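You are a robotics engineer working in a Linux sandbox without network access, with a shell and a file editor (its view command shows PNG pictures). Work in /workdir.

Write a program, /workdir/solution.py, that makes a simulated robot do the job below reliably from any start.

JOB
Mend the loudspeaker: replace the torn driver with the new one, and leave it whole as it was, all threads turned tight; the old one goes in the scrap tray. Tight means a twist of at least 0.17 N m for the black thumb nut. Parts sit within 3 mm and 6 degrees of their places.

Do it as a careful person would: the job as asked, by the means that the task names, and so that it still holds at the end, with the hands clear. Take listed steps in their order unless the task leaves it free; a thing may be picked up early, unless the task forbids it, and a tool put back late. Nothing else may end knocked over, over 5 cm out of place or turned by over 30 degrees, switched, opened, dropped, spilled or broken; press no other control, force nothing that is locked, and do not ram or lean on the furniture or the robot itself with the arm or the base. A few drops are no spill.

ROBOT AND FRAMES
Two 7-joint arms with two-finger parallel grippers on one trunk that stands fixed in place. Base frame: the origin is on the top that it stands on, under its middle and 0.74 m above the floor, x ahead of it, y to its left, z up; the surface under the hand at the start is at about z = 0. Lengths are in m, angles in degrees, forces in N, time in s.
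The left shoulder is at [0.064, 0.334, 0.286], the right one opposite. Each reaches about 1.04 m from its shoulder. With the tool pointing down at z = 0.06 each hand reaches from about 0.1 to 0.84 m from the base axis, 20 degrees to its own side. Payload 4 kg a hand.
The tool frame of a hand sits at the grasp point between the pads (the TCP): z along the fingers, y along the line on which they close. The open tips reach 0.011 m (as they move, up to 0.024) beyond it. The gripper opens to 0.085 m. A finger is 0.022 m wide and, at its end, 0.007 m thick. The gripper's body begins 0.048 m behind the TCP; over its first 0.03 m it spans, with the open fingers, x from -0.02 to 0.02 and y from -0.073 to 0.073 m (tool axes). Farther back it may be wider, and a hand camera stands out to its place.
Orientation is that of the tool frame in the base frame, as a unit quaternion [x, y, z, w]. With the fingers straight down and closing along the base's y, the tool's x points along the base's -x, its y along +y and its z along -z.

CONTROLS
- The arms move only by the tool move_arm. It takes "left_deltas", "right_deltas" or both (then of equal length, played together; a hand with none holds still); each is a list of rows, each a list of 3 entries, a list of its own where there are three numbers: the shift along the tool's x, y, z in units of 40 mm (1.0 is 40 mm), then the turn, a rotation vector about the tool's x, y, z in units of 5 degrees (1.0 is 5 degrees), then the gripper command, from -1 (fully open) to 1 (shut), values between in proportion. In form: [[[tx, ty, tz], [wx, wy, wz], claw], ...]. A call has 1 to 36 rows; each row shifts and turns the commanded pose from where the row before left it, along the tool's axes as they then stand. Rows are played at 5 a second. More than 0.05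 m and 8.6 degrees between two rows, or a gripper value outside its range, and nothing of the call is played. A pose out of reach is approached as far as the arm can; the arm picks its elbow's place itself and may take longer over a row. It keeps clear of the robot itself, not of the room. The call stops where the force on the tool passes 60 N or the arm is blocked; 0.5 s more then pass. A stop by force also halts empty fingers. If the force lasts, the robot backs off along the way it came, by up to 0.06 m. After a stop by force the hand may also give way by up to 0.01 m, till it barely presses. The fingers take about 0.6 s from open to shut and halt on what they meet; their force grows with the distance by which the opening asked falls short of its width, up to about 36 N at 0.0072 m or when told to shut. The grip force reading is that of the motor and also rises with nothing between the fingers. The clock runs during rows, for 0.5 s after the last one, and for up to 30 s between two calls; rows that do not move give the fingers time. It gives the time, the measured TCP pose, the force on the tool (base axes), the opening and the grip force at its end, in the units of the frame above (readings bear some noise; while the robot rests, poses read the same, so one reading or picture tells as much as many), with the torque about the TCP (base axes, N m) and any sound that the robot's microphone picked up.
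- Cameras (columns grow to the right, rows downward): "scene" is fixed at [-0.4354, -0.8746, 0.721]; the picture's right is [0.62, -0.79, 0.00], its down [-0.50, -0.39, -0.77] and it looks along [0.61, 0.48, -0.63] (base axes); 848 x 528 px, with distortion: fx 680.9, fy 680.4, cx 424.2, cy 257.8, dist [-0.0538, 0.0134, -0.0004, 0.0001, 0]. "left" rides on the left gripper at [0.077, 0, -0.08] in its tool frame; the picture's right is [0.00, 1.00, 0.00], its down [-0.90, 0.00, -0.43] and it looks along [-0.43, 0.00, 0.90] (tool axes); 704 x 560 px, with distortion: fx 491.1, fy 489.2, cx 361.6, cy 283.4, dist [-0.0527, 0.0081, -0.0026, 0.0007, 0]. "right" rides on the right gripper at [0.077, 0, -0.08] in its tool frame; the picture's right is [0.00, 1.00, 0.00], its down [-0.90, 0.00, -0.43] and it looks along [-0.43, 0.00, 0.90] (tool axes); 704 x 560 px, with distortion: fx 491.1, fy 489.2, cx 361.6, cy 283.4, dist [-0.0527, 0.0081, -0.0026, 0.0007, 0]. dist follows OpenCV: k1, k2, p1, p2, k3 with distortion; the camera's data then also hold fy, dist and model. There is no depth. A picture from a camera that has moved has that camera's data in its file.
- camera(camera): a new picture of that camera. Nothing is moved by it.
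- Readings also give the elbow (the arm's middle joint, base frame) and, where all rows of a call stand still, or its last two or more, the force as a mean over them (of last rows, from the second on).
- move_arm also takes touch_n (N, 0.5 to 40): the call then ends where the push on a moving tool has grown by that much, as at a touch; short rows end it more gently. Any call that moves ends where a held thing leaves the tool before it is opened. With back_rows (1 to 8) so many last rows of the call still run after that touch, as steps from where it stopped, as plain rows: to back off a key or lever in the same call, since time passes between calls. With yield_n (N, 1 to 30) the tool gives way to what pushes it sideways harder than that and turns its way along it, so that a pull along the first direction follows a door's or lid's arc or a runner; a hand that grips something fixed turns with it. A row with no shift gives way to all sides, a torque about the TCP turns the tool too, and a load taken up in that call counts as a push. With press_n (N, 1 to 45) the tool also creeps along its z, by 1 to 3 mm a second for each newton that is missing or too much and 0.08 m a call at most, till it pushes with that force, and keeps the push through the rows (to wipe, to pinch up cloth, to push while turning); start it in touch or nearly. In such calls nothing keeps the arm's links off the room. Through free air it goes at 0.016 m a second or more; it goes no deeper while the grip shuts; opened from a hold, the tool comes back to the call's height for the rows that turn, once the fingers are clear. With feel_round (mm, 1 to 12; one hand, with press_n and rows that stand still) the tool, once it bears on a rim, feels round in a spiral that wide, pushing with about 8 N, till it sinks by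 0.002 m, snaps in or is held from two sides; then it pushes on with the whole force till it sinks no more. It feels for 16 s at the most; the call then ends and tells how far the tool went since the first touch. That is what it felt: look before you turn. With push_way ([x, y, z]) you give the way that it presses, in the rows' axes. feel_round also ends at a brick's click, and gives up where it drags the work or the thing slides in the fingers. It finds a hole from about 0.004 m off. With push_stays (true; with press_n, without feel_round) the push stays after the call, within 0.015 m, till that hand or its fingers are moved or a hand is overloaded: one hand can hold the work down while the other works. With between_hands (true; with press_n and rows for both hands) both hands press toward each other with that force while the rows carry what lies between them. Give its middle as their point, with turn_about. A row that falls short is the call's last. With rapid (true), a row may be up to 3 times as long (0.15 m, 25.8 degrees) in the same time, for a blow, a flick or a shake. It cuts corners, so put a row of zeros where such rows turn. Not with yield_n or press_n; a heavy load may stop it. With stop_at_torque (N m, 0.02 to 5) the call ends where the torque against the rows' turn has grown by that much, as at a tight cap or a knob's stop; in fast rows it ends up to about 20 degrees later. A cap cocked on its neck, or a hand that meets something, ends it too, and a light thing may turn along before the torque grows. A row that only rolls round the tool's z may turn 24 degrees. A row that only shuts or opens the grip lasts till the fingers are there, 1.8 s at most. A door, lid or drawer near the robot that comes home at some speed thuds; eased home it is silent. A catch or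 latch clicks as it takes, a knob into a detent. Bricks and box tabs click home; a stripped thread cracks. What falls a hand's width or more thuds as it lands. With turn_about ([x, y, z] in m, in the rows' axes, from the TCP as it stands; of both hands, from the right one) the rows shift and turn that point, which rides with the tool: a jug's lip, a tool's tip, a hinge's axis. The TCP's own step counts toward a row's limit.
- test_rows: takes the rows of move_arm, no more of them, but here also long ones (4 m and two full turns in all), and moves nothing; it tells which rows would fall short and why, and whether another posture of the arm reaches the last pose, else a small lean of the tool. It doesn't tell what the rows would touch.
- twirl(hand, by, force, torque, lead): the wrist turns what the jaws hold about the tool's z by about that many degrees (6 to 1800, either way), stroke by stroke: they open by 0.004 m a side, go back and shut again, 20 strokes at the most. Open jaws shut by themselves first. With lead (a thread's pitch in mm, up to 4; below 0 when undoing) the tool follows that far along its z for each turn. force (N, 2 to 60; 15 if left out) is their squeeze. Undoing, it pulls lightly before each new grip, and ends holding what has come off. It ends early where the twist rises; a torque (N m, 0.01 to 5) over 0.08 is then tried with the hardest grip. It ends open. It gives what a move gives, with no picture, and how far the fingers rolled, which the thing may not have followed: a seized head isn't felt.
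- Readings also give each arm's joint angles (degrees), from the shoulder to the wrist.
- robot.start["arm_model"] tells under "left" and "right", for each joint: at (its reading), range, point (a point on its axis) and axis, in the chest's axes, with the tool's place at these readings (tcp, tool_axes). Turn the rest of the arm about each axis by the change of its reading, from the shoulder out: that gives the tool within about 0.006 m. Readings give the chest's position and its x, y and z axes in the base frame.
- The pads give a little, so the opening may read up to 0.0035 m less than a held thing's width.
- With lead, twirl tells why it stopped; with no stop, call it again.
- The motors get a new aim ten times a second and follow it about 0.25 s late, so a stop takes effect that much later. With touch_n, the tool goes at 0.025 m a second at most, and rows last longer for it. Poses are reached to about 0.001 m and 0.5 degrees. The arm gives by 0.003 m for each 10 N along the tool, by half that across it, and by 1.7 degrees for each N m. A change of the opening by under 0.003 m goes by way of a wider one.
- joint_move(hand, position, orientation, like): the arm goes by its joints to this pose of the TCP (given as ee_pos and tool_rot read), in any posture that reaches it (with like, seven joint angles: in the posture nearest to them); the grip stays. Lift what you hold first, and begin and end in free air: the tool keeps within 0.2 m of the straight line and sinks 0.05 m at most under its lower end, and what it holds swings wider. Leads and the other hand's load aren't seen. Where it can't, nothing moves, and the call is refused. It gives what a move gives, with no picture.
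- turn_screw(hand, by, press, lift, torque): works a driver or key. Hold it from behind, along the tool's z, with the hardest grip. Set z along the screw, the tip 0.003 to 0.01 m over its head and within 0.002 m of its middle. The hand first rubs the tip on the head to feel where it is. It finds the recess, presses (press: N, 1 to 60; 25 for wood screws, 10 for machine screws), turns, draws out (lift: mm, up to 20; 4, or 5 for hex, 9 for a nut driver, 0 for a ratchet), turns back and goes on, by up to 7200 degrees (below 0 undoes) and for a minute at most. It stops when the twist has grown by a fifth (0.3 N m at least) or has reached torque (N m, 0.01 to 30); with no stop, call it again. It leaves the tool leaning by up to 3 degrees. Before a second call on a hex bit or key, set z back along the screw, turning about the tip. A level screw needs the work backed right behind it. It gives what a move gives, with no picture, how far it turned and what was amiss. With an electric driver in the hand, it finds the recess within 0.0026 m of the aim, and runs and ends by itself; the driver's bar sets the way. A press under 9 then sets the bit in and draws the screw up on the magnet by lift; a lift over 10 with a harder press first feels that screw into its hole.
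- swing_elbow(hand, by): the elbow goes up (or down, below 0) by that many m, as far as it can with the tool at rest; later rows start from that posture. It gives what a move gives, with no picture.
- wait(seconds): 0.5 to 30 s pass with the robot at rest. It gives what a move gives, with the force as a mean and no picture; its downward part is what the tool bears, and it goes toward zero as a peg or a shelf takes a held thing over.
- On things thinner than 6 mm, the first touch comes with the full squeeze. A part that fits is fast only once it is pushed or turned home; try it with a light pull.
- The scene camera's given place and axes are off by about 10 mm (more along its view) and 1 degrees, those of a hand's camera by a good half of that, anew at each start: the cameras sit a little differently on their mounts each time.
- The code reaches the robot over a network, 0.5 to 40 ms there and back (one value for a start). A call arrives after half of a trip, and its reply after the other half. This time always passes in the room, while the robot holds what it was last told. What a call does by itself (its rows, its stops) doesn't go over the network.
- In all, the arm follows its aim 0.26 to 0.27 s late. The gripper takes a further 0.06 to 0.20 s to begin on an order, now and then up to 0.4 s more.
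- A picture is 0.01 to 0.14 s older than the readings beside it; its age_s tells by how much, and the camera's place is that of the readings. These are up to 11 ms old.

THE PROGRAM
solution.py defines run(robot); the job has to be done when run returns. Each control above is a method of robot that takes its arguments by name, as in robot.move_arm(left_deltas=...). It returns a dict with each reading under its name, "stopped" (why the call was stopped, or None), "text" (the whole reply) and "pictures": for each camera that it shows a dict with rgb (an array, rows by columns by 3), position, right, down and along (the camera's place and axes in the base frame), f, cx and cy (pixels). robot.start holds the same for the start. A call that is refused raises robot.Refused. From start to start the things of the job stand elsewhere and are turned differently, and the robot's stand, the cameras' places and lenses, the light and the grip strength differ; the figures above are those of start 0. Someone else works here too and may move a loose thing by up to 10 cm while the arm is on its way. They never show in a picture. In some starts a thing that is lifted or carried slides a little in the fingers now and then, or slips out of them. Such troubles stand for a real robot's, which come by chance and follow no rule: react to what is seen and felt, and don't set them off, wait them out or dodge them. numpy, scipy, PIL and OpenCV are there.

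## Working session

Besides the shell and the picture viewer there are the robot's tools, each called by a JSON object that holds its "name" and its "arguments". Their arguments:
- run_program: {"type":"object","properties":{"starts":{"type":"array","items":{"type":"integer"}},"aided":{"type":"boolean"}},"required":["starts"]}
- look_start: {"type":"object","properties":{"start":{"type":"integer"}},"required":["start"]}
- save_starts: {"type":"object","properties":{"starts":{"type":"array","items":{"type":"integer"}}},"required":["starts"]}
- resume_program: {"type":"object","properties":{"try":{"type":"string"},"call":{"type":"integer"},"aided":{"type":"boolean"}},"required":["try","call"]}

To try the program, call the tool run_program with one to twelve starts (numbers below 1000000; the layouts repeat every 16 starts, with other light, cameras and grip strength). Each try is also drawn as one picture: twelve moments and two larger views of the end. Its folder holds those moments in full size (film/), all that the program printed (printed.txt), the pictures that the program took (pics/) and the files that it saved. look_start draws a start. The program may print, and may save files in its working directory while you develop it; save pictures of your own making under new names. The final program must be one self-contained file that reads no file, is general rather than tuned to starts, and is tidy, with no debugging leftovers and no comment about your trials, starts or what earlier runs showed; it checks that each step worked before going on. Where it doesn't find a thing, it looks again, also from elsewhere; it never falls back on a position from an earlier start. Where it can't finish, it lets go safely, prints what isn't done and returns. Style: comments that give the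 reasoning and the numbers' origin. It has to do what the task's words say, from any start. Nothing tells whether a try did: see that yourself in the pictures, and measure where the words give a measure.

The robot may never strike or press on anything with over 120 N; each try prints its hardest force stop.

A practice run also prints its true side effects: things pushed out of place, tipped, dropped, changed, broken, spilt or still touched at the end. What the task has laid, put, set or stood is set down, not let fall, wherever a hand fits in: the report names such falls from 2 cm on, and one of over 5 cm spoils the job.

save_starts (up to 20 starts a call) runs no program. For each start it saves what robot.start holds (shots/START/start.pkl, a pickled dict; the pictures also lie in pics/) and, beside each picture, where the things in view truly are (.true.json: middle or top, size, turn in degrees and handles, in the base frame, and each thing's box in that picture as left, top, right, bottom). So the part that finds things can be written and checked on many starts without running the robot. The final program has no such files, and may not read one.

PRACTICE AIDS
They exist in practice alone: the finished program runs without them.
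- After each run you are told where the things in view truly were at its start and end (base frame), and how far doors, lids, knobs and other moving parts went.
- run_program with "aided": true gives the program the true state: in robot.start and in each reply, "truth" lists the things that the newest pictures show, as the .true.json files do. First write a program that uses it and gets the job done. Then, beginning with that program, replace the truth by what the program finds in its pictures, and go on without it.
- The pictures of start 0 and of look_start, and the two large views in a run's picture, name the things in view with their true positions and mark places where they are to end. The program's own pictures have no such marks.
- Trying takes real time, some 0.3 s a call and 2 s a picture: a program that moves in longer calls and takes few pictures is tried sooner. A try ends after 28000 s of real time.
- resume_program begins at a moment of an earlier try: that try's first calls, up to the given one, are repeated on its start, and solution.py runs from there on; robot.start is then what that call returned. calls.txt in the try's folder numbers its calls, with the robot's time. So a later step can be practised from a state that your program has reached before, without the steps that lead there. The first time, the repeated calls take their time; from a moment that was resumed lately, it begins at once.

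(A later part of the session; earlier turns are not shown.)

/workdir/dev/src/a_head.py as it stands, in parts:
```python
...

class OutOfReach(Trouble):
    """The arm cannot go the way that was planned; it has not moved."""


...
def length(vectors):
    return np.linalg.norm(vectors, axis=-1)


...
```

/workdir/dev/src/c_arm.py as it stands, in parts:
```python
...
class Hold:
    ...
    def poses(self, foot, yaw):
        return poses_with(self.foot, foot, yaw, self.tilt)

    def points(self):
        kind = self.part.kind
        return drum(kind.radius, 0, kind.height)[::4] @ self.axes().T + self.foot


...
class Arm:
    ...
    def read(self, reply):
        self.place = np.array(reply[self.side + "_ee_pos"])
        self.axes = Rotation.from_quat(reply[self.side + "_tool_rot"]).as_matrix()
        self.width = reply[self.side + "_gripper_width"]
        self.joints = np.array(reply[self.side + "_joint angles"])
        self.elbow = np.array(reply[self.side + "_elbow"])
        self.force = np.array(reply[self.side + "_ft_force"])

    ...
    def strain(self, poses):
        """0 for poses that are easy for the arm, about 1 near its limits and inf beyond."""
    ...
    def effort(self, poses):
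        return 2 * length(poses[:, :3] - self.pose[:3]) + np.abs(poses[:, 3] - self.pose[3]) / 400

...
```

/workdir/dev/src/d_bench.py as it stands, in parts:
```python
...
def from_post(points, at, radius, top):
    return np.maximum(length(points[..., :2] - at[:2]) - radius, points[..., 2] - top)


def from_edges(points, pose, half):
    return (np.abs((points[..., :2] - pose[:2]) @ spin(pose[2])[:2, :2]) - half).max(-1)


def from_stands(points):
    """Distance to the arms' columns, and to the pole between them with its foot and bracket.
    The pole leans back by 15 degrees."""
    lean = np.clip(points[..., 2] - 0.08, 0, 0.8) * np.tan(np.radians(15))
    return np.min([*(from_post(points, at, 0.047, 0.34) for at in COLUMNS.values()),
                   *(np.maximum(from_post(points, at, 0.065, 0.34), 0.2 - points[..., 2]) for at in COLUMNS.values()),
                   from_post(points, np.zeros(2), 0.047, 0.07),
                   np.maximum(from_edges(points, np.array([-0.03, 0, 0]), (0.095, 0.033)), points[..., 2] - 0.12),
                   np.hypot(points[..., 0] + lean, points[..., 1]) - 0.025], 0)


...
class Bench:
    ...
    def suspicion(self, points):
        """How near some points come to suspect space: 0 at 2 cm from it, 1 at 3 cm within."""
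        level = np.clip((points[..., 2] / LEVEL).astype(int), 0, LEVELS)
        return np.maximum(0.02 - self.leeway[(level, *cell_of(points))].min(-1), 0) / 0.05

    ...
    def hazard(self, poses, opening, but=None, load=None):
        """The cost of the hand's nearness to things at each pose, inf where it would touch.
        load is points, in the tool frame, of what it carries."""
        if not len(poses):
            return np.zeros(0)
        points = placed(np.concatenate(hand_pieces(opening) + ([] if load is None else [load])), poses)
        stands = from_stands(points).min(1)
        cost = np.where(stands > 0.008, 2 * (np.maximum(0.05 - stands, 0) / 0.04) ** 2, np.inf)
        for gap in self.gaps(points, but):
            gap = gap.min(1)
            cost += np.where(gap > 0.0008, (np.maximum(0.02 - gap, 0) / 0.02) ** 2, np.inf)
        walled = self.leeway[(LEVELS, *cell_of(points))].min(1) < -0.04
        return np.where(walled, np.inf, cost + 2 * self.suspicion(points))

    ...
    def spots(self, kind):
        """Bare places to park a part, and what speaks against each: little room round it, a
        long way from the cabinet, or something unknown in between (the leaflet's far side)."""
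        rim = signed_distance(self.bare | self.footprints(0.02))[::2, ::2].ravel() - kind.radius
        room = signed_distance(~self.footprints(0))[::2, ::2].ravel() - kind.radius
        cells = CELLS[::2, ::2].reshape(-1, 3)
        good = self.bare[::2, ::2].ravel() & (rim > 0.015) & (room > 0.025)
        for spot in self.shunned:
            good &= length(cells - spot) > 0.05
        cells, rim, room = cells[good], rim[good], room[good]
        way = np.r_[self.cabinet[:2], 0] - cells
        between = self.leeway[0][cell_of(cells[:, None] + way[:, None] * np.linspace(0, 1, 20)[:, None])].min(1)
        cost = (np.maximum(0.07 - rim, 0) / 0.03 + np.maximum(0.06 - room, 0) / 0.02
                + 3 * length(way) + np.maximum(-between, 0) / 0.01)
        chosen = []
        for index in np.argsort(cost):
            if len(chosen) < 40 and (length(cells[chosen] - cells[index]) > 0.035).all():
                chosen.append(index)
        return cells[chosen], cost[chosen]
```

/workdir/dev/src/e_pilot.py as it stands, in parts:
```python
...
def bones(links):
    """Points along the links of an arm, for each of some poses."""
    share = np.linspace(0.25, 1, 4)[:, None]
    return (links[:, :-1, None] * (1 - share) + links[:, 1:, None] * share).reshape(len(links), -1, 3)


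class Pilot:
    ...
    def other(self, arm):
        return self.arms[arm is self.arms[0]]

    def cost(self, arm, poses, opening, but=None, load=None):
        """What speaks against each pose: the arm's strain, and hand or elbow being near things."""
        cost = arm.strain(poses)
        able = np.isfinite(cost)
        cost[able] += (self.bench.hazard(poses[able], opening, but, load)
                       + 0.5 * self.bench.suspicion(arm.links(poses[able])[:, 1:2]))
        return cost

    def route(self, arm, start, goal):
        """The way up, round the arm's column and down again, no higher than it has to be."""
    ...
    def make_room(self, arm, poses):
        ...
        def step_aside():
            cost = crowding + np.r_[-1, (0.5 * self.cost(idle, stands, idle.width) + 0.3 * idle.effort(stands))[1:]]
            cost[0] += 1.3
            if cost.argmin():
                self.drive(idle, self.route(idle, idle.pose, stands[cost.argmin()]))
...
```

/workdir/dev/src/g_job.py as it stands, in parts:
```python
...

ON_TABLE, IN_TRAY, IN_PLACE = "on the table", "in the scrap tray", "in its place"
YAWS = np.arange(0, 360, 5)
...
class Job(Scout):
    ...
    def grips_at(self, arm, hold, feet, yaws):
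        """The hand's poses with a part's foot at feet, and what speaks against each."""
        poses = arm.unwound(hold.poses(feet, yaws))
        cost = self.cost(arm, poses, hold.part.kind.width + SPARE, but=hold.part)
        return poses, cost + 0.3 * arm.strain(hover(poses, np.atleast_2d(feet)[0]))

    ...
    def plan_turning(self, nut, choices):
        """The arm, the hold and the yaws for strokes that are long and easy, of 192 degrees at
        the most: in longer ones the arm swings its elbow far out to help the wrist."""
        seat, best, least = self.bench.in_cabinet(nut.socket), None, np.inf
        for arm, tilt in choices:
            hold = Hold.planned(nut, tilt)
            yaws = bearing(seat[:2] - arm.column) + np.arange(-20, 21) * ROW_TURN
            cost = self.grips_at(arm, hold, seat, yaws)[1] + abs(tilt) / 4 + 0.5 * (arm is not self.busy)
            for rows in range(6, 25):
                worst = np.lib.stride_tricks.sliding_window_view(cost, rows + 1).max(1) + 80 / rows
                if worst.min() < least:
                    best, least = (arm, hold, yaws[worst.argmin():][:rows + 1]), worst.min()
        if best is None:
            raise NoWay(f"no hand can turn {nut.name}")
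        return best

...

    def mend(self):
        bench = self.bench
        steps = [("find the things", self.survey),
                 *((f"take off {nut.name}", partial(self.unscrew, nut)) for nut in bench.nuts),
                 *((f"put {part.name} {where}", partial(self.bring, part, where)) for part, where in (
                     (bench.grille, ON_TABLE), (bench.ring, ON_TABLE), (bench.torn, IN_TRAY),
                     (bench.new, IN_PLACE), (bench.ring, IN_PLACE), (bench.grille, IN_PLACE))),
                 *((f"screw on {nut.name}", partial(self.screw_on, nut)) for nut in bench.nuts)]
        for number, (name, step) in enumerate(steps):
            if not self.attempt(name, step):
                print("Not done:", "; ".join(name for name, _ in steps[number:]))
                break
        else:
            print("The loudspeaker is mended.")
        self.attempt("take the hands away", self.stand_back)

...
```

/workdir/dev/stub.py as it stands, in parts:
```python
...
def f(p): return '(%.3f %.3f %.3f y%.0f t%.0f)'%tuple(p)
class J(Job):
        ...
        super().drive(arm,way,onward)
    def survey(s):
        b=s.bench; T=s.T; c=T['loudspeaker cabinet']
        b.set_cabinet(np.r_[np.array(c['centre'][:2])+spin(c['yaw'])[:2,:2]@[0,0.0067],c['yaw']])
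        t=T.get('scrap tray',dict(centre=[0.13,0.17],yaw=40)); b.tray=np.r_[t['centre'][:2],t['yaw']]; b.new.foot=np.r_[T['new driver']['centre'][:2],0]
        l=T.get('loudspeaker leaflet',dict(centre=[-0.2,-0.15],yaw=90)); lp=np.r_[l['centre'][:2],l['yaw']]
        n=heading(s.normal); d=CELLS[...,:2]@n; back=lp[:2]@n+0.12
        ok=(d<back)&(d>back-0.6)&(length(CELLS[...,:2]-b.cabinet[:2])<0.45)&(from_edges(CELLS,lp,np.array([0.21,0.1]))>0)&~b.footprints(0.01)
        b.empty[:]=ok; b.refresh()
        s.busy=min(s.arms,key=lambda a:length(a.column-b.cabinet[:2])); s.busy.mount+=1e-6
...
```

```bash
cd /workdir && cat > dev/sub.py <<'E'
import glob
def sub(a,b):
    hits=[f for f in sorted(glob.glob('/workdir/dev/src/*.py')) if a in open(f).read()]
    assert len(hits)==1,(a,hits); s=open(hits[0]).read(); assert s.count(a)==1,(a,s.count(a)); open(hits[0],'w').write(s.replace(a,b))
E
python3 - <<'E'
exec(open('/workdir/dev/sub.py').read())
sub('''            cost = crowding + np.r_[-1, (0.5 * self.cost(idle, stands, idle.width) + 0.3 * idle.effort(stands))[1:]]
            cost[0] += 1.3
''','''            cost = crowding + 0.5 * self.cost(idle, stands, idle.width) + 0.3 * idle.effort(stands)
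            cost[0] = min(cost[0], crowding[0] + 3) - 0.3
''')
sub('''        """What speaks against each pose: the arm's strain, and hand or elbow being near things."""
        cost = arm.strain(poses)
        able = np.isfinite(cost)
        cost[able] += (self.bench.hazard(poses[able], opening, but, load)
                       + 0.5 * self.bench.suspicion(arm.links(poses[able])[:, 1:2]))
''','''        """What speaks against each pose: the arm's strain, the hand or the elbow being near
        things, and the wrist being near the other arm's shoulder, which cannot step aside."""
        cost = arm.strain(poses)
        able = np.isfinite(cost)
        links = arm.links(poses[able])
        apart = length(links[:, 2, :2] - self.other(arm).column)
        cost[able] += (self.bench.hazard(poses[able], opening, but) + 0.5 * self.bench.suspicion(links[:, 1:2])
                       + (np.maximum(0.25 - apart, 0) / 0.08) ** 2)
''')
sub("def cost(self, arm, poses, opening, but=None, load=None):","def cost(self, arm, poses, opening, but=None):")
E
(python3 dev/stub.py 0 0 1 2 3 4 5 6 7 > /tmp/a.txt 2>&1 &  python3 dev/stub.py 0 8 9 10 11 12 13 15 > /tmp/b.txt 2>&1; wait); cat /tmp/a.txt /tmp/b.txt | grep -v -e 'pick nut' -e parked | sed 's/the //g; s/spacer //; s/ in its place/ >seat/; s/ on table/ >table/; s/ in scrap tray/ >tray/; s/ [0-9.]*s$//; s/0\.\([0-9][0-9]\)[0-9]/.\1/g' | cut -c1-150
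```

```text
layout 0
   turn nut 1 right tilt 0 -190..2 1.4
   turn nut 2 right tilt -5 -186..-26 4.2
   turn nut 3 right tilt 0 -126..58 1.2
   pick grille >table right (.02 -.55 .11 y-120 t-6) (.24 -.74 .02 y-60 t-6) 1.5 0.3
   pick ring >table right (.03 -.55 .11 y-95 t-6) (.12 -.84 .02 y-80 t-6) 1.2 0.5
   pick torn driver >tray right (.02 -.55 .10 y-115 t-12) (.18 -.56 .05 y-135 t-12) 1.7 0.4
   pick new driver >seat right (.16 -.39 .04 y-65 t-30) (.04 -.55 .10 y-10 t-30) 2.5 3.0
   pick ring >seat right (.12 -.84 .02 y-25 t-6) (.03 -.55 .11 y-95 t-6) 0.5 1.2
   pick grille >seat right (.24 -.74 .02 y-60 t-6) (.02 -.55 .11 y-120 t-6) 0.3 1.5
The loudspeaker is mended.
  sim 1314 cpu 11
layout 1
   turn nut 1 left tilt 0 -115..77 1.8
   turn nut 2 left tilt 0 -120..72 2.2
   turn nut 3 left tilt -10 -2..62 4.1
   pick grille >table left (.16 -.19 .11 y-70 t12) (.31 -.35 .02 y-80 t12) 1.8 0.5
   pick ring >table left (.16 -.20 .11 y20 t-6) (.22 .03 .02 y-80 t-6) 1.6 0.5
   pick torn driver >tray right (.16 -.19 .11 y90 t-18) (.42 -.50 .05 y85 t-18) 2.4 0.6
   pick new driver >seat right (.29 -.57 .05 y70 t-24) (.16 -.19 .10 y90 t-24) 3.1 2.4
   pick ring >seat right (.22 .04 .02 y90 t-12) (.16 -.19 .11 y25 t-12) 0.7 2.0
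   pick grille >seat right (.32 -.35 .02 y40 t-12) (.16 -.19 .11 y50 t-12) 0.5 2.4
The loudspeaker is mended.
  sim 1462 cpu 12
layout 2
   turn nut 1 left tilt 0 -191..1 1.2
   turn nut 2 left tilt 0 -78..82 2.6
   turn nut 3 left tilt -5 -70..74 4.4
   pick grille >table left (.20 -.23 .11 y15 t-6) (-.02 -.16 .02 y-180 t-6) 1.6 0.8
   pick ring >table left (.20 -.23 .11 y-80 t12) (.26 -.39 .02 y-100 t12) 1.6 0.9
   pick torn driver >tray left (.21 -.23 .10 y-165 t24) (.41 -.43 .05 y-65 t24) 2.3 1.7
   pick new driver >seat left (.17 -.45 .04 y-130 t30) (.21 -.23 .10 y-165 t30) 2.0 2.7
   pick ring >seat left (.26 -.39 .02 y-110 t12) (.20 -.23 .11 y-185 t12) 0.8 1.6
   pick grille >seat left (.24 .11 .02 y-40 t-6) (.20 -.23 .11 y15 t-6) 0.6 1.6
The loudspeaker is mended.
  sim 1347 cpu 11
layout 3
   turn nut 1 left tilt 0 -160..32 1.2
   turn nut 2 left tilt 0 -92..84 2.2
   turn nut 3 left tilt -5 -39..65 4.5
   pick grille >table left (.21 -.25 .11 y-10 t-12) (.01 -.15 .02 y-200 t-12) 1.4 1.1
   pick ring >table left (.21 -.25 .11 y-105 t12) (.01 -.15 .02 y-40 t12) 1.5 0.9
   pick torn driver >tray left (.22 -.25 .10 y-190 t24) (.40 -.40 .05 y-45 t24) 2.4 0.9
   pick new driver >seat left (.26 -.47 .05 y-90 t24) (.22 -.25 .10 y-190 t24) 1.4 2.4
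   pick ring >seat left (.01 -.15 .02 y-45 t12) (.21 -.25 .11 y-105 t12) 0.8 1.5
   pick grille >seat left (.16 .07 .02 y-20 t-12) (.21 -.25 .11 y-10 t-12) 0.5 1.4
The loudspeaker is mended.
  sim 1389 cpu 11
layout 4
   turn nut 1 left tilt 0 -207..-15 1.1
   turn nut 2 left tilt 0 -193..-1 1.3
   turn nut 3 left tilt 0 -46..82 5.0
   pick grille >table left (.23 -.25 .11 y-25 t-12) (-.04 -.17 .02 y-200 t-12) 1.3 0.6
   pick grille >table left (.22 -.24 .11 y-85 t12) (-.04 -.17 .02 y-20 t12) 1.4 0.6
   pick ring >table left (.23 -.25 .11 y-25 t-12) (.16 .05 .02 y-20 t-12) 1.2 0.7
   pick torn driver >tray left (.22 -.24 .11 y-85 t18) (.38 -.39 .05 y-85 t18) 1.9 0.6
   pick new driver >seat left (.19 -.43 .05 y-120 t18) (.22 -.24 .11 y-85 t18) 1.3 1.9
   pick ring >seat left (.16 .05 .02 y-35 t-12) (.23 -.25 .11 y-25 t-12) 0.7 1.2
   pick grille >seat left (.04 -.15 .02 y-160 t12) (.22 -.24 .11 y-85 t12) 1.0 1.4
The loudspeaker is mended.
  sim 1358 cpu 13
layout 5
   turn nut 1 right tilt 5 -36..156 2.7
   turn nut 2 right tilt 0 20..212 1.2
   turn nut 3 right tilt 0 36..228 2.3
   pick grille >table right (.15 .15 .11 y105 t6) (-.14 .29 .02 y40 t6) 1.4 0.4
   pick ring >table right (.15 .15 .11 y-70 t-12) (-.06 .25 .02 y200 t-12) 1.7 1.2
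   pick ring >table right (.15 .15 .11 y-40 t-6) (-.21 .14 .02 y40 t-6) 1.3 0.5
   pick torn driver >tray right (.15 .15 .10 y105 t12) (.22 .41 .05 y100 t12) 1.7 1.4
   pick new driver >seat right (.01 .11 .04 y125 t-6) (.15 .15 .10 y-45 t-6) 1.3 1.8
   pick new driver >seat right (.01 .11 .04 y55 t-6) (.15 .15 .10 y-45 t-6) 1.7 1.8
   pick new driver >seat right (.01 .11 .05 y-50 t12) (.15 .15 .10 y105 t12) 1.9 1.7
   pick new driver >seat right (.01 .11 .04 y220 t6) (.15 .15 .10 y80 t6) 2.3 1.6
   pick new driver >seat right (.01 .10 .04 y50 t6) (.15 .15 .10 y80 t6) 3.4 1.6
   pick new driver >seat right (.01 .11 .05 y140 t-24) (.14 .15 .10 y190 t-24) 2.3 2.9
   pick new driver >seat right (.01 .10 .04 y130 t6) (.15 .15 .10 y80 t6) 3.7 1.6
   pick new driver >seat right (.01 .11 .04 y-40 t0) (.15 .15 .10 y20 t0) 3.7 1.9
   pick new driver >seat right (.00 .11 .04 y-30 t30) (.15 .14 .10 y115 t30) 2.9 2.8
   pick new driver >seat right (.02 .11 .05 y210 t24) (.15 .14 .10 y115 t24) 3.5 2.3
   pick new driver >seat right (.02 .11 .05 y30 t-18) (.15 .16 .11 y55 t-18) 3.8 2.8
   pick new driver >seat right (.01 .11 .04 y90 t-6) (.15 .15 .10 y-45 t-6) 5.4 1.8
   pick new driver >seat right (.01 .11 .05 y155 t-12) (.15 .15 .10 y-70 t-12) 5.3 2.2
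   pick new driver >seat right (.01 .11 .05 y-20 t18) (.15 .15 .11 y110 t18) 5.6 1.9
   pick new driver >seat right (.01 .11 .04 y215 t6) (.15 .15 .10 y80 t6) 5.9 1.6
   pick new driver >seat right (.00 .11 .04 y145 t-36) (.14 .15 .10 y190 t-36) 3.7 3.9
   pick new driver >seat left (.00 .11 .05 y-195 t-24) (.15 .14 .10 y-75 t-24) 4.1 2.2
   pick ring >seat left (-.22 .13 .02 y-265 t6) (.15 .15 .11 y80 t6) 1.1 2.2
   pick ring >seat right (-.22 .14 .02 y45 t0) (.15 .15 .11 y20 t0) 0.4 1.4
   pick grille >seat right (.13 -.09 .02 y-75 t12) (.15 .15 .11 y110 t12) 1.6 1.3
The loudspeaker is mended.
  sim 1366 cpu 29
layout 6
   turn nut 1 left tilt 0 -152..40 1.2
   turn nut 2 left tilt -5 -23..73 4.2
   turn nut 3 left tilt 0 -116..60 2.8
   pick grille >table left (.21 -.27 .11 y-140 t18) (.53 -.29 .02 y-80 t18) 2.0 0.8
   pick ring >table left (.21 -.27 .11 y10 t-12) (-.00 -.21 .02 y-240 t-12) 1.3 1.9
   pick ring >table left (.21 -.27 .11 y-115 t18) (-.06 -.17 .02 y-60 t18) 1.6 1.5
   pick ring >table left (.21 -.27 .11 y10 t-12) (-.07 -.14 .02 y0 t-12) 1.3 2.2
   pick ring >table left (.21 -.27 .11 y-115 t18) (-.07 -.13 .02 y-160 t18) 1.6 2.3
   pick ring >table left (.21 -.27 .11 y10 t-12) (-.11 -.12 .02 y-60 t-12) 1.3 1.9
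   pick ring >table left (.21 -.27 .11 y-115 t18) (.26 -.41 .02 y-100 t18) 1.6 2.0
   pick torn driver >tray left (.21 -.27 .11 y-120 t18) (.38 -.37 .05 y-100 t18) 2.1 0.5
   pick new driver >seat right (.23 -.50 .05 y5 t-18) (.21 -.27 .11 y35 t-18) 0.5 2.1
   pick ring >seat right (.26 -.41 .02 y20 t-18) (.22 -.27 .11 y20 t-18) 1.4 1.6
   pick grille >seat right (.54 -.29 .02 y90 t-12) (.21 -.27 .11 y30 t-12) 0.8 2.3
The loudspeaker is mended.
  sim 1396 cpu 19
layout 7
   turn nut 1 right tilt 0 -97..95 1.6
   turn nut 2 left tilt 0 -54..50 5.1
   turn nut 2 left tilt 0 -46..50 7.1
   turn nut 3 right tilt -5 -102..58 2.0
   pick grille >table left (.23 -.35 .11 y-150 t12) (.08 -.15 .02 y-140 t12) 1.5 0.8
   pick ring >table left (.23 -.35 .11 y30 t-12) (-.04 -.14 .02 y-140 t-12) 1.5 1.0
   pick ring >table left (.23 -.35 .11 y30 t-12) (-.02 -.21 .02 y-220 t-12) 1.5 1.3
   pick ring >table left (.23 -.35 .11 y-130 t12) (.37 -.32 .02 y0 t12) 1.4 0.9
   pick torn driver >tray right (.23 -.35 .10 y0 t-12) (.45 -.45 .05 y20 t-12) 2.2 0.2
   pick new driver >seat right (.33 -.56 .05 y15 t-12) (.23 -.35 .10 y0 t-12) 0.2 2.2
   pick ring >seat right (.38 -.32 .02 y-30 t-12) (.23 -.35 .11 y-5 t-12) 0.7 1.6
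   pick grille >seat left (.09 -.12 .02 y-120 t-6) (.23 -.35 .11 y30 t-6) 1.6 2.1
The loudspeaker is mended.
  sim 1435 cpu 14
layout 8
   turn nut 1 right tilt 0 -123..69 1.1
   turn nut 2 right tilt 0 -93..99 1.4
   turn nut 3 right tilt 0 -97..95 0.8
   pick grille >table right (.32 -.30 .11 y-45 t-6) (.18 -.01 .02 y40 t-6) 1.2 0.3
   pick ring >table right (.32 -.30 .11 y50 t0) (.56 -.56 .02 y20 t0) 0.9 0.3
   pick torn driver >tray right (.32 -.30 .10 y-10 t0) (.45 -.45 .05 y20 t0) 1.5 0.0
   pick new driver >seat right (.17 -.38 .04 y-10 t-30) (.33 -.31 .10 y-45 t-30) 2.0 2.7
   pick ring >seat right (.56 -.56 .02 y10 t0) (.32 -.30 .11 y-10 t0) 0.3 0.9
   pick grille >seat right (.18 -.01 .02 y40 t-6) (.32 -.30 .11 y-45 t-6) 0.3 1.2
The loudspeaker is mended.
  sim 1307 cpu 11
layout 9
   turn nut 1 right tilt 0 -100..92 1.5
   turn nut 2 left tilt 0 -93..75 3.6
   turn nut 3 left tilt 0 -122..70 1.9
   pick grille >table left (.24 -.27 .11 y35 t-12) (-.00 -.17 .02 y-200 t-12) 1.4 0.8
   pick grille >table left (.24 -.27 .11 y-145 t12) (-.00 -.17 .02 y-60 t12) 1.5 0.8
   pick ring >table left (.23 -.28 .11 y10 t-6) (-.06 -.12 .02 y-100 t-6) 1.2 0.9
   pick ring >table left (.23 -.28 .11 y10 t-6) (.28 .07 .02 y-80 t-6) 1.2 0.5
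   pick torn driver >tray left (.24 -.27 .10 y-145 t24) (.39 -.41 .05 y-85 t24) 2.2 0.8
   pick new driver >seat right (.26 -.51 .05 y0 t-12) (.24 -.27 .10 y35 t-12) 0.2 2.1
   pick ring >seat right (.28 .07 .02 y-45 t-12) (.24 -.27 .11 y10 t-12) 0.9 1.5
   pick grille >seat right (.16 -.03 .02 y40 t-12) (.24 -.27 .11 y35 t-12) 0.5 1.7
The loudspeaker is mended.
  sim 1349 cpu 15
layout 10
   turn nut 1 left tilt 0 -198..-6 0.9
   turn nut 2 left tilt 0 -194..-2 1.2
   turn nut 3 left tilt 0 -93..83 3.8
   pick grille >table left (.22 -.22 .11 y-75 t12) (.03 -.15 .02 y-40 t12) 1.4 0.8
   pick ring >table left (.22 -.22 .11 y-100 t6) (.35 -.33 .02 y-60 t6) 1.1 0.5
   pick torn driver >tray right (.22 -.22 .10 y-10 t-12) (.45 -.45 .05 y-105 t-12) 2.1 0.3
   pick new driver >seat right (.27 -.50 .05 y-50 t-12) (.22 -.22 .10 y-10 t-12) 0.2 2.1
   pick ring >seat right (.36 -.34 .02 y-20 t-12) (.22 -.22 .11 y-10 t-12) 0.7 1.6
   pick grille >seat left (.03 -.15 .02 y-40 t12) (.22 -.22 .11 y-75 t12) 0.8 1.4
The loudspeaker is mended.
  sim 1325 cpu 10
layout 11
Trying to take off nut 1: no hand can turn nut 1
Trying to take off nut 1: no hand can turn nut 1
Trying to take off nut 1: no hand can turn nut 1
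Trying to take off nut 1: no hand can turn nut 1
Not done: take off nut 1; take off nut 2; take off nut 3; put grille >table; put ring on table; put torn driver >tray; put new driver >seat; put space
  sim 0 cpu 0
layout 12
   turn nut 1 right tilt 0 -91..101 1.2
   turn nut 2 left tilt 0 -92..84 2.6
   turn nut 3 left tilt 0 -144..48 1.3
   pick grille >table left (.24 -.24 .11 y-130 t18) (.59 -.23 .02 y-80 t18) 1.5 1.2
   pick ring >table left (.24 -.24 .11 y-105 t6) (-.04 -.15 .02 y-80 t6) 1.1 0.8
   pick torn driver >tray left (.24 -.24 .11 y-130 t18) (.38 -.37 .05 y-100 t18) 1.9 0.5
   pick new driver >seat left (.16 -.36 .05 y15 t-18) (.24 -.24 .11 y45 t-18) 2.9 2.1
   pick new driver >seat left (.16 -.36 .04 y-145 t30) (.25 -.24 .10 y-130 t30) 3.7 2.7
   pick new driver >seat right (.16 -.37 .04 y-40 t-30) (.25 -.25 .10 y-45 t-30) 2.7 3.0
   pick ring >seat left (-.04 -.15 .02 y-70 t6) (.24 -.24 .11 y-105 t6) 0.6 1.1
   pick grille >seat left (.59 -.23 .02 y-80 t18) (.24 -.24 .11 y-130 t18) 1.2 1.5
Trying to screw on nut 1: no grip brings nut 1 >seat
Trying to screw on nut 1: no grip brings nut 1 >seat
Trying to screw on nut 1: no grip brings nut 1 >seat
Trying to screw on nut 1: no grip brings nut 1 >seat
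Not done: screw on nut 1; screw on nut 2; screw on nut 3
  sim 770 cpu 9
layout 13
   turn nut 1 left tilt 0 -173..19 0.9
   turn nut 2 left tilt 0 -122..70 1.9
   turn nut 3 left tilt 0 -164..28 0.8
   pick grille >table left (.27 -.27 .11 y-25 t-6) (.26 .07 .02 y-100 t-6) 1.2 0.4
   pick ring >table left (.27 -.27 .11 y-120 t6) (-.00 -.15 .02 y-80 t6) 1.0 0.7
   pick torn driver >tray right (.27 -.27 .10 y10 t-6) (.45 -.45 .05 y20 t-6) 1.8 0.1
   pick new driver >seat right (.23 -.47 .05 y15 t-18) (.28 -.27 .11 y-25 t-18) 0.6 1.9
   pick ring >seat left (-.00 -.15 .02 y-80 t6) (.27 -.27 .11 y-120 t6) 0.7 1.0
   pick grille >seat left (.26 .07 .02 y-100 t-6) (.27 -.27 .11 y-25 t-6) 0.4 1.2
The loudspeaker is mended.
  sim 1314 cpu 8
layout 15
   turn nut 1 right tilt 0 -102..90 1.3
   turn nut 2 right tilt 0 -76..116 1.7
   turn nut 3 left tilt 0 -100..68 2.7
   pick grille >table left (.24 -.24 .11 y-70 t12) (.03 -.15 .02 y-40 t12) 1.5 0.8
   pick ring >table left (.24 -.25 .11 y-35 t-6) (.28 .07 .02 y-40 t-6) 1.1 0.5
   pick torn driver >tray left (.25 -.25 .10 y-185 t24) (.44 -.39 .05 y-60 t24) 2.4 0.8
   pick new driver >seat right (.37 -.64 .05 y75 t-12) (.24 -.25 .10 y-5 t-12) 1.8 1.9
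   pick ring >seat right (.28 .07 .02 y-20 t-12) (.24 -.24 .11 y25 t-12) 0.7 1.2
   pick grille >seat left (.03 -.15 .02 y-40 t12) (.24 -.24 .11 y-70 t12) 0.8 1.5
   pick grille >seat left (.04 -.15 .02 y-155 t12) (.24 -.25 .11 y-185 t12) 0.9 1.5
The loudspeaker is mended.
  sim 1349 cpu 10
```

```bash
cd /workdir && sed -i 's/OutOfReach/Replan/g' dev/src/*.py && python3 - <<'E'
exec(open('/workdir/dev/sub.py').read())
sub('"""The arm cannot go the way that was planned; it has not moved."""','"""Nothing is amiss, but the plan no longer fits and has to be made anew."""')
sub('''def from_stands(points):
    """Distance to the arms' columns, and to the pole between them with its foot and bracket.
    The pole leans back by 15 degrees."""
    lean = np.clip(points[..., 2] - 0.08, 0, 0.8) * np.tan(np.radians(15))
    return np.min([*(from_post(points, at, 0.047, 0.34) for at in COLUMNS.values()),
                   *(np.maximum(from_post(points, at, 0.065, 0.34), 0.2 - points[..., 2]) for at in COLUMNS.values()),
                   from_post(points, np.zeros(2), 0.047, 0.07),
                   np.maximum(from_edges(points, np.array([-0.03, 0, 0]), (0.095, 0.033)), points[..., 2] - 0.12),
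                   np.hypot(points[..., 0] + lean, points[..., 1]) - 0.025], 0)
''','''def from_pole(points):
    """The pole between the arms leans back by 15 degrees."""
    lean = np.clip(points[..., 2] - 0.08, 0, 0.8) * np.tan(np.radians(15))
    return np.hypot(points[..., 0] + lean, points[..., 1]) - 0.025


def from_stands(points):
    """Distance to the arms' columns, and to the pole with its foot and bracket."""
    return np.min([*(from_post(points, at, 0.047, 0.34) for at in COLUMNS.values()),
                   from_pole(points), from_post(points, np.zeros(2), 0.047, 0.07),
                   np.maximum(from_edges(points, np.array([-0.03, 0, 0]), (0.095, 0.033)), points[..., 2] - 0.12)], 0)
''')
sub('''        cost = np.where(stands > 0.008, 2 * (np.maximum(0.05 - stands, 0) / 0.04) ** 2, np.inf)
''','''        cost = np.where(stands > 0.008, 2 * (np.maximum(0.06 - stands, 0) / 0.04) ** 2, np.inf)
''')
sub('''                       + (np.maximum(0.25 - apart, 0) / 0.08) ** 2)
''','''                       + (np.maximum(0.25 - apart, 0) / 0.1) ** 2
                       + (np.maximum(0.17 - from_pole(bones(links)).min(1), 0) / 0.06) ** 2)
''')
sub('''things, and the wrist being near the other arm's shoulder, which cannot step aside."""''','''things, and the arm being near the pole or the other arm's shoulder."""''')
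sub('''    return (links[:, :-1, None] * (1 - share) + links[:, 1:, None] * share).reshape(len(links), -1, 3)
''','''    return (links[:, :-1, None] * (1 - share) + links[:, 1:, None] * share).reshape(len(links), 12, 3)
''')
sub('''                + 3 * length(way) + np.maximum(-between, 0) / 0.01)
''','''                + np.maximum(0.14 - from_stands(cells), 0) / 0.04 + 3 * length(way) + np.maximum(-between, 0) / 0.01)
''')
sub('''            for rows in range(6, 25):
''','''            if not nut.mounted and not arm.hold:
                cost += self.grips_at(arm, hold, nut.foot, YAWS[::2])[1].min()
            for rows in range(6, 25):
''')
sub('''    def mend(self):
        bench = self.bench
        steps = [("find the things", self.survey),
                 *((f"take off {nut.name}", partial(self.unscrew, nut)) for nut in bench.nuts),
                 *((f"put {part.name} {where}", partial(self.bring, part, where)) for part, where in (
                     (bench.grille, ON_TABLE), (bench.ring, ON_TABLE), (bench.torn, IN_TRAY),
                     (bench.new, IN_PLACE), (bench.ring, IN_PLACE), (bench.grille, IN_PLACE))),
                 *((f"screw on {nut.name}", partial(self.screw_on, nut)) for nut in bench.nuts)]
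''','''    def steps(self):
        bench = self.bench
        return [("find the things", self.survey),
                *((f"take off {nut.name}", partial(self.unscrew, nut)) for nut in bench.nuts),
                *((f"put {part.name} {where}", partial(self.bring, part, where)) for part, where in (
                    (bench.grille, ON_TABLE), (bench.ring, ON_TABLE), (bench.torn, IN_TRAY),
                    (bench.new, IN_PLACE), (bench.ring, IN_PLACE), (bench.grille, IN_PLACE))),
                *((f"screw on {nut.name}", partial(self.screw_on, nut)) for nut in bench.nuts)]

    def mend(self):
        steps = self.steps()
''')
E
python3 - <<'E'
s=open('/workdir/dev/stub.py').read()
s=s.replace("    def survey(s):","""    def route(s,arm,a,b):
        try: return super().route(arm,a,b)
        except Replan: print('      NOROUTE',arm.side,f(a),f(b)); raise
    def survey(s):""")
open('/workdir/dev/stub.py','w').write(s)
E
cat > /tmp/f.sh <<'E'
grep -v -e 'pick nut' | sed 's/the //g; s/spacer //; s/ in its place/ >seat/; s/ on table/ >table/; s/ in scrap tray/ >tray/; s/ [0-9.]*s$//; s/0\.\([0-9][0-9]\)[0-9]/.\1/g' | cut -c1-150
E
(python3 dev/stub.py 0 5 6  > /tmp/a.txt 2>&1 &  python3 dev/stub.py 0 11 12 1 > /tmp/b.txt 2>&1; wait); cat /tmp/a.txt /tmp/b.txt | sh /tmp/f.sh
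```

```text
layout 5
   turn nut 1 right tilt 0 -76..116 3.0
        parked [ 0.2  -0.02]
   turn nut 2 right tilt 0 20..212 1.2
        parked [ 0.2  -0.12]
   turn nut 3 right tilt 0 36..228 1.6
        parked [-0.06  0.18]
   pick grille >table left (.15 .15 .11 y-75 t-12) (.08 -.16 .02 y-0 t-12) 1.4 1.0
   pick ring >table left (.15 .15 .11 y-70 t-12) (-.16 .17 .02 y-160 t-12) 1.3 1.1
      NOROUTE left (.15 .15 .15 y-70 t-12) (-.16 .17 .06 y-160 t-12)
   pick ring >table left (.15 .15 .11 y80 t12) (-.16 .18 .02 y-20 t12) 1.8 1.0
   pick torn driver >tray right (.15 .15 .10 y105 t12) (.22 .41 .05 y100 t12) 1.7 1.1
   pick new driver >seat right (.01 .11 .05 y120 t-12) (.15 .15 .10 y-70 t-12) 3.4 2.2
      NOROUTE right (.22 .41 .08 y100 t12) (.01 .11 .08 y120 t-12)
   pick new driver >seat right (.01 .11 .04 y55 t-6) (.15 .15 .10 y-45 t-6) 4.2 1.8
      NOROUTE right (.22 .41 .08 y100 t12) (.01 .11 .08 y55 t-6)
   pick new driver >seat right (.01 .11 .05 y-50 t12) (.15 .15 .10 y105 t12) 4.3 1.7
      NOROUTE right (.22 .41 .08 y100 t12) (.01 .11 .08 y-50 t12)
   pick new driver >seat right (.01 .11 .05 y220 t12) (.15 .15 .10 y105 t12) 4.9 1.7
      NOROUTE right (.22 .41 .08 y100 t12) (.01 .11 .08 y220 t12)
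   pick new driver >seat right (.01 .11 .04 y130 t0) (.15 .15 .10 y20 t0) 5.7 1.7
      NOROUTE right (.22 .41 .08 y100 t12) (.01 .11 .08 y130 t0)
   pick new driver >seat right (.02 .11 .05 y50 t-18) (.15 .16 .11 y55 t-18) 5.9 2.5
      NOROUTE right (.22 .41 .08 y100 t12) (.02 .11 .08 y50 t-18)
   pick new driver >seat right (.01 .11 .04 y-40 t0) (.15 .15 .10 y20 t0) 6.7 1.7
      NOROUTE right (.22 .41 .08 y100 t12) (.01 .11 .08 y-40 t0)
   pick new driver >seat right (.01 .10 .04 y50 t6) (.15 .15 .10 y135 t6) 7.0 1.6
      NOROUTE right (.22 .41 .08 y100 t12) (.01 .10 .08 y50 t6)
   pick new driver >seat right (.01 .11 .05 y115 t-24) (.15 .16 .10 y55 t-24) 5.7 3.2
      NOROUTE right (.22 .41 .08 y100 t12) (.01 .11 .08 y115 t-24)
   pick new driver >seat right (.02 .11 .05 y215 t24) (.16 .14 .10 y130 t24) 6.3 2.4
      NOROUTE right (.22 .41 .08 y100 t12) (.02 .11 .08 y215 t24)
   pick new driver >seat right (.01 .11 .04 y220 t6) (.15 .15 .10 y135 t6) 7.7 1.6
      NOROUTE right (.22 .41 .08 y100 t12) (.01 .11 .08 y220 t6)
   pick new driver >seat right (.01 .11 .05 y-45 t18) (.15 .15 .11 y110 t18) 7.9 1.9
      NOROUTE right (.22 .41 .08 y100 t12) (.01 .11 .08 y-45 t18)
   pick new driver >seat right (.01 .10 .04 y130 t6) (.15 .15 .10 y135 t6) 8.5 1.6
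      NOROUTE right (.22 .41 .08 y100 t12) (.01 .10 .08 y130 t6)
   pick new driver >seat right (.01 .11 .04 y90 t-6) (.15 .15 .10 y-45 t-6) 8.9 1.8
      NOROUTE right (.22 .41 .08 y100 t12) (.01 .11 .08 y90 t-6)
   pick new driver >seat right (.02 .11 .05 y15 t-18) (.15 .16 .11 y55 t-18) 8.2 2.5
      NOROUTE right (.22 .41 .08 y100 t12) (.02 .11 .08 y15 t-18)
   pick new driver >seat left (.00 .11 .05 y-195 t-24) (.15 .14 .10 y-75 t-24) 7.2 2.2
      NOROUTE left (-.16 .18 .06 y-20 t12) (.00 .11 .08 y-195 t-24)
   pick new driver >seat right (.02 .11 .04 y215 t30) (.16 .14 .10 y130 t30) 8.5 3.0
      NOROUTE right (.22 .41 .08 y100 t12) (.02 .11 .08 y215 t30)
   pick new driver >seat right (.01 .11 .04 y-65 t0) (.15 .15 .10 y20 t0) 9.8 1.7
      NOROUTE right (.22 .41 .08 y100 t12) (.01 .11 .08 y-65 t0)
   pick new driver >seat left (.01 .10 .04 y50 t6) (.15 .15 .10 y80 t6) 7.5 2.7
   pick ring >seat left (-.16 .18 .02 y-15 t12) (.15 .15 .11 y80 t12) 1.0 1.8
   pick grille >seat left (.08 -.16 .02 y5 t-12) (.15 .15 .11 y-70 t-12) 1.0 1.4
The loudspeaker is mended.
  sim 1369 cpu 25
layout 6
   turn nut 1 left tilt 0 -160..32 1.0
        parked [ 0.18 -0.12]
   turn nut 2 left tilt 0 -95..81 4.9
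        parked [ 0.1  -0.16]
   turn nut 3 left tilt 0 -124..68 2.3
        parked [ 0.02 -0.14]
   pick grille >table left (.21 -.27 .11 y-140 t18) (.53 -.29 .02 y-80 t18) 1.7 0.8
   pick ring >table left (.21 -.27 .11 y-115 t12) (.25 -.41 .02 y-80 t12) 1.5 1.7
   pick torn driver >tray left (.21 -.27 .11 y-120 t18) (.38 -.37 .05 y-100 t18) 2.0 0.5
   pick new driver >seat left (.23 -.49 .04 y-105 t30) (.22 -.27 .10 y-140 t30) 1.5 2.7
   pick ring >seat right (.26 -.41 .02 y20 t-18) (.22 -.27 .11 y20 t-18) 1.4 1.6
   pick grille >seat right (.54 -.29 .02 y90 t-12) (.21 -.27 .11 y30 t-12) 0.8 2.3
      NOROUTE left (.02 -.14 .07 y-50 t0) (.22 -.32 .17 y-85 t0)
      NOROUTE left (.02 -.14 .07 y-50 t0) (.22 -.32 .17 y5 t0)
The loudspeaker is mended.
  sim 1333 cpu 11
layout 11
Trying to take off nut 1: no hand can turn nut 1
Trying to take off nut 1: no hand can turn nut 1
Trying to take off nut 1: no hand can turn nut 1
Trying to take off nut 1: no hand can turn nut 1
Not done: take off nut 1; take off nut 2; take off nut 3; put grille >table; put ring on table; put torn driver >tray; put new driver >seat; put space
  sim 0 cpu 0
layout 12
   turn nut 1 right tilt 0 -91..101 1.2
        parked [ 0.5 -0.3]
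   turn nut 2 left tilt 0 -92..84 2.1
        parked [ 0.12 -0.16]
   turn nut 3 left tilt 0 -168..24 1.1
        parked [ 0.18 -0.1 ]
   pick grille >table left (.24 -.24 .11 y-130 t18) (.59 -.23 .02 y-80 t18) 1.5 1.2
   pick ring >table left (.24 -.24 .11 y-130 t18) (.24 -.43 .02 y-100 t18) 1.4 1.3
   pick torn driver >tray left (.24 -.24 .11 y-130 t18) (.38 -.37 .05 y-100 t18) 1.9 0.5
   pick new driver >seat left (.16 -.36 .05 y15 t-18) (.24 -.24 .11 y45 t-18) 3.0 2.1
      NOROUTE left (.38 -.37 .09 y-100 t18) (.16 -.36 .08 y15 t-18)
   pick new driver >seat left (.16 -.36 .05 y-150 t24) (.24 -.24 .10 y-130 t24) 3.7 2.2
   pick ring >seat left (.24 -.43 .02 y-110 t18) (.24 -.24 .11 y-130 t18) 2.1 1.4
   pick grille >seat left (.59 -.23 .02 y-80 t18) (.24 -.24 .11 y-130 t18) 1.2 1.5
The loudspeaker is mended.
  sim 1336 cpu 12
layout 1
   turn nut 1 left tilt 0 -147..45 1.5
        parked [ 0.32 -0.2 ]
   turn nut 2 left tilt 0 -224..-32 1.5
        parked [ 0.24 -0.06]
   turn nut 3 left tilt 0 -2..78 6.1
      NOROUTE right (.26 -.45 .42 y-30 t0) (-.12 -.17 .42 y140 t0)
      NOROUTE right (.26 -.45 .42 y-30 t0) (-.23 -.08 .33 y140 t0)
      NOROUTE right (.26 -.45 .42 y-30 t0) (-.12 -.17 .33 y140 t0)
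      NOROUTE right (.26 -.45 .42 y-30 t0) (-.17 -.13 .42 y140 t0)
        parked [ 0.3 -0.3]
   pick grille >table left (.16 -.20 .11 y-5 t-12) (.22 .07 .02 y-60 t-12) 1.5 0.5
   pick ring >table left (.16 -.19 .11 y-70 t12) (.24 -.37 .02 y-120 t12) 1.4 0.8
   pick torn driver >tray right (.16 -.19 .11 y90 t-18) (.42 -.50 .05 y85 t-18) 2.4 0.6
   pick new driver >seat right (.29 -.57 .05 y70 t-24) (.16 -.19 .10 y90 t-24) 3.1 2.4
   pick ring >seat right (.24 -.38 .02 y-15 t-18) (.16 -.19 .11 y25 t-18) 1.3 1.8
   pick grille >seat right (.22 .08 .02 y-5 t-12) (.16 -.19 .11 y50 t-12) 0.5 2.4
      NOROUTE left (.24 .17 .33 y-40 t0) (-.12 .17 .33 y-140 t0)
      NOROUTE left (.24 .17 .33 y-40 t0) (-.12 .17 .42 y-140 t0)
The loudspeaker is mended.
  sim 1431 cpu 12
```

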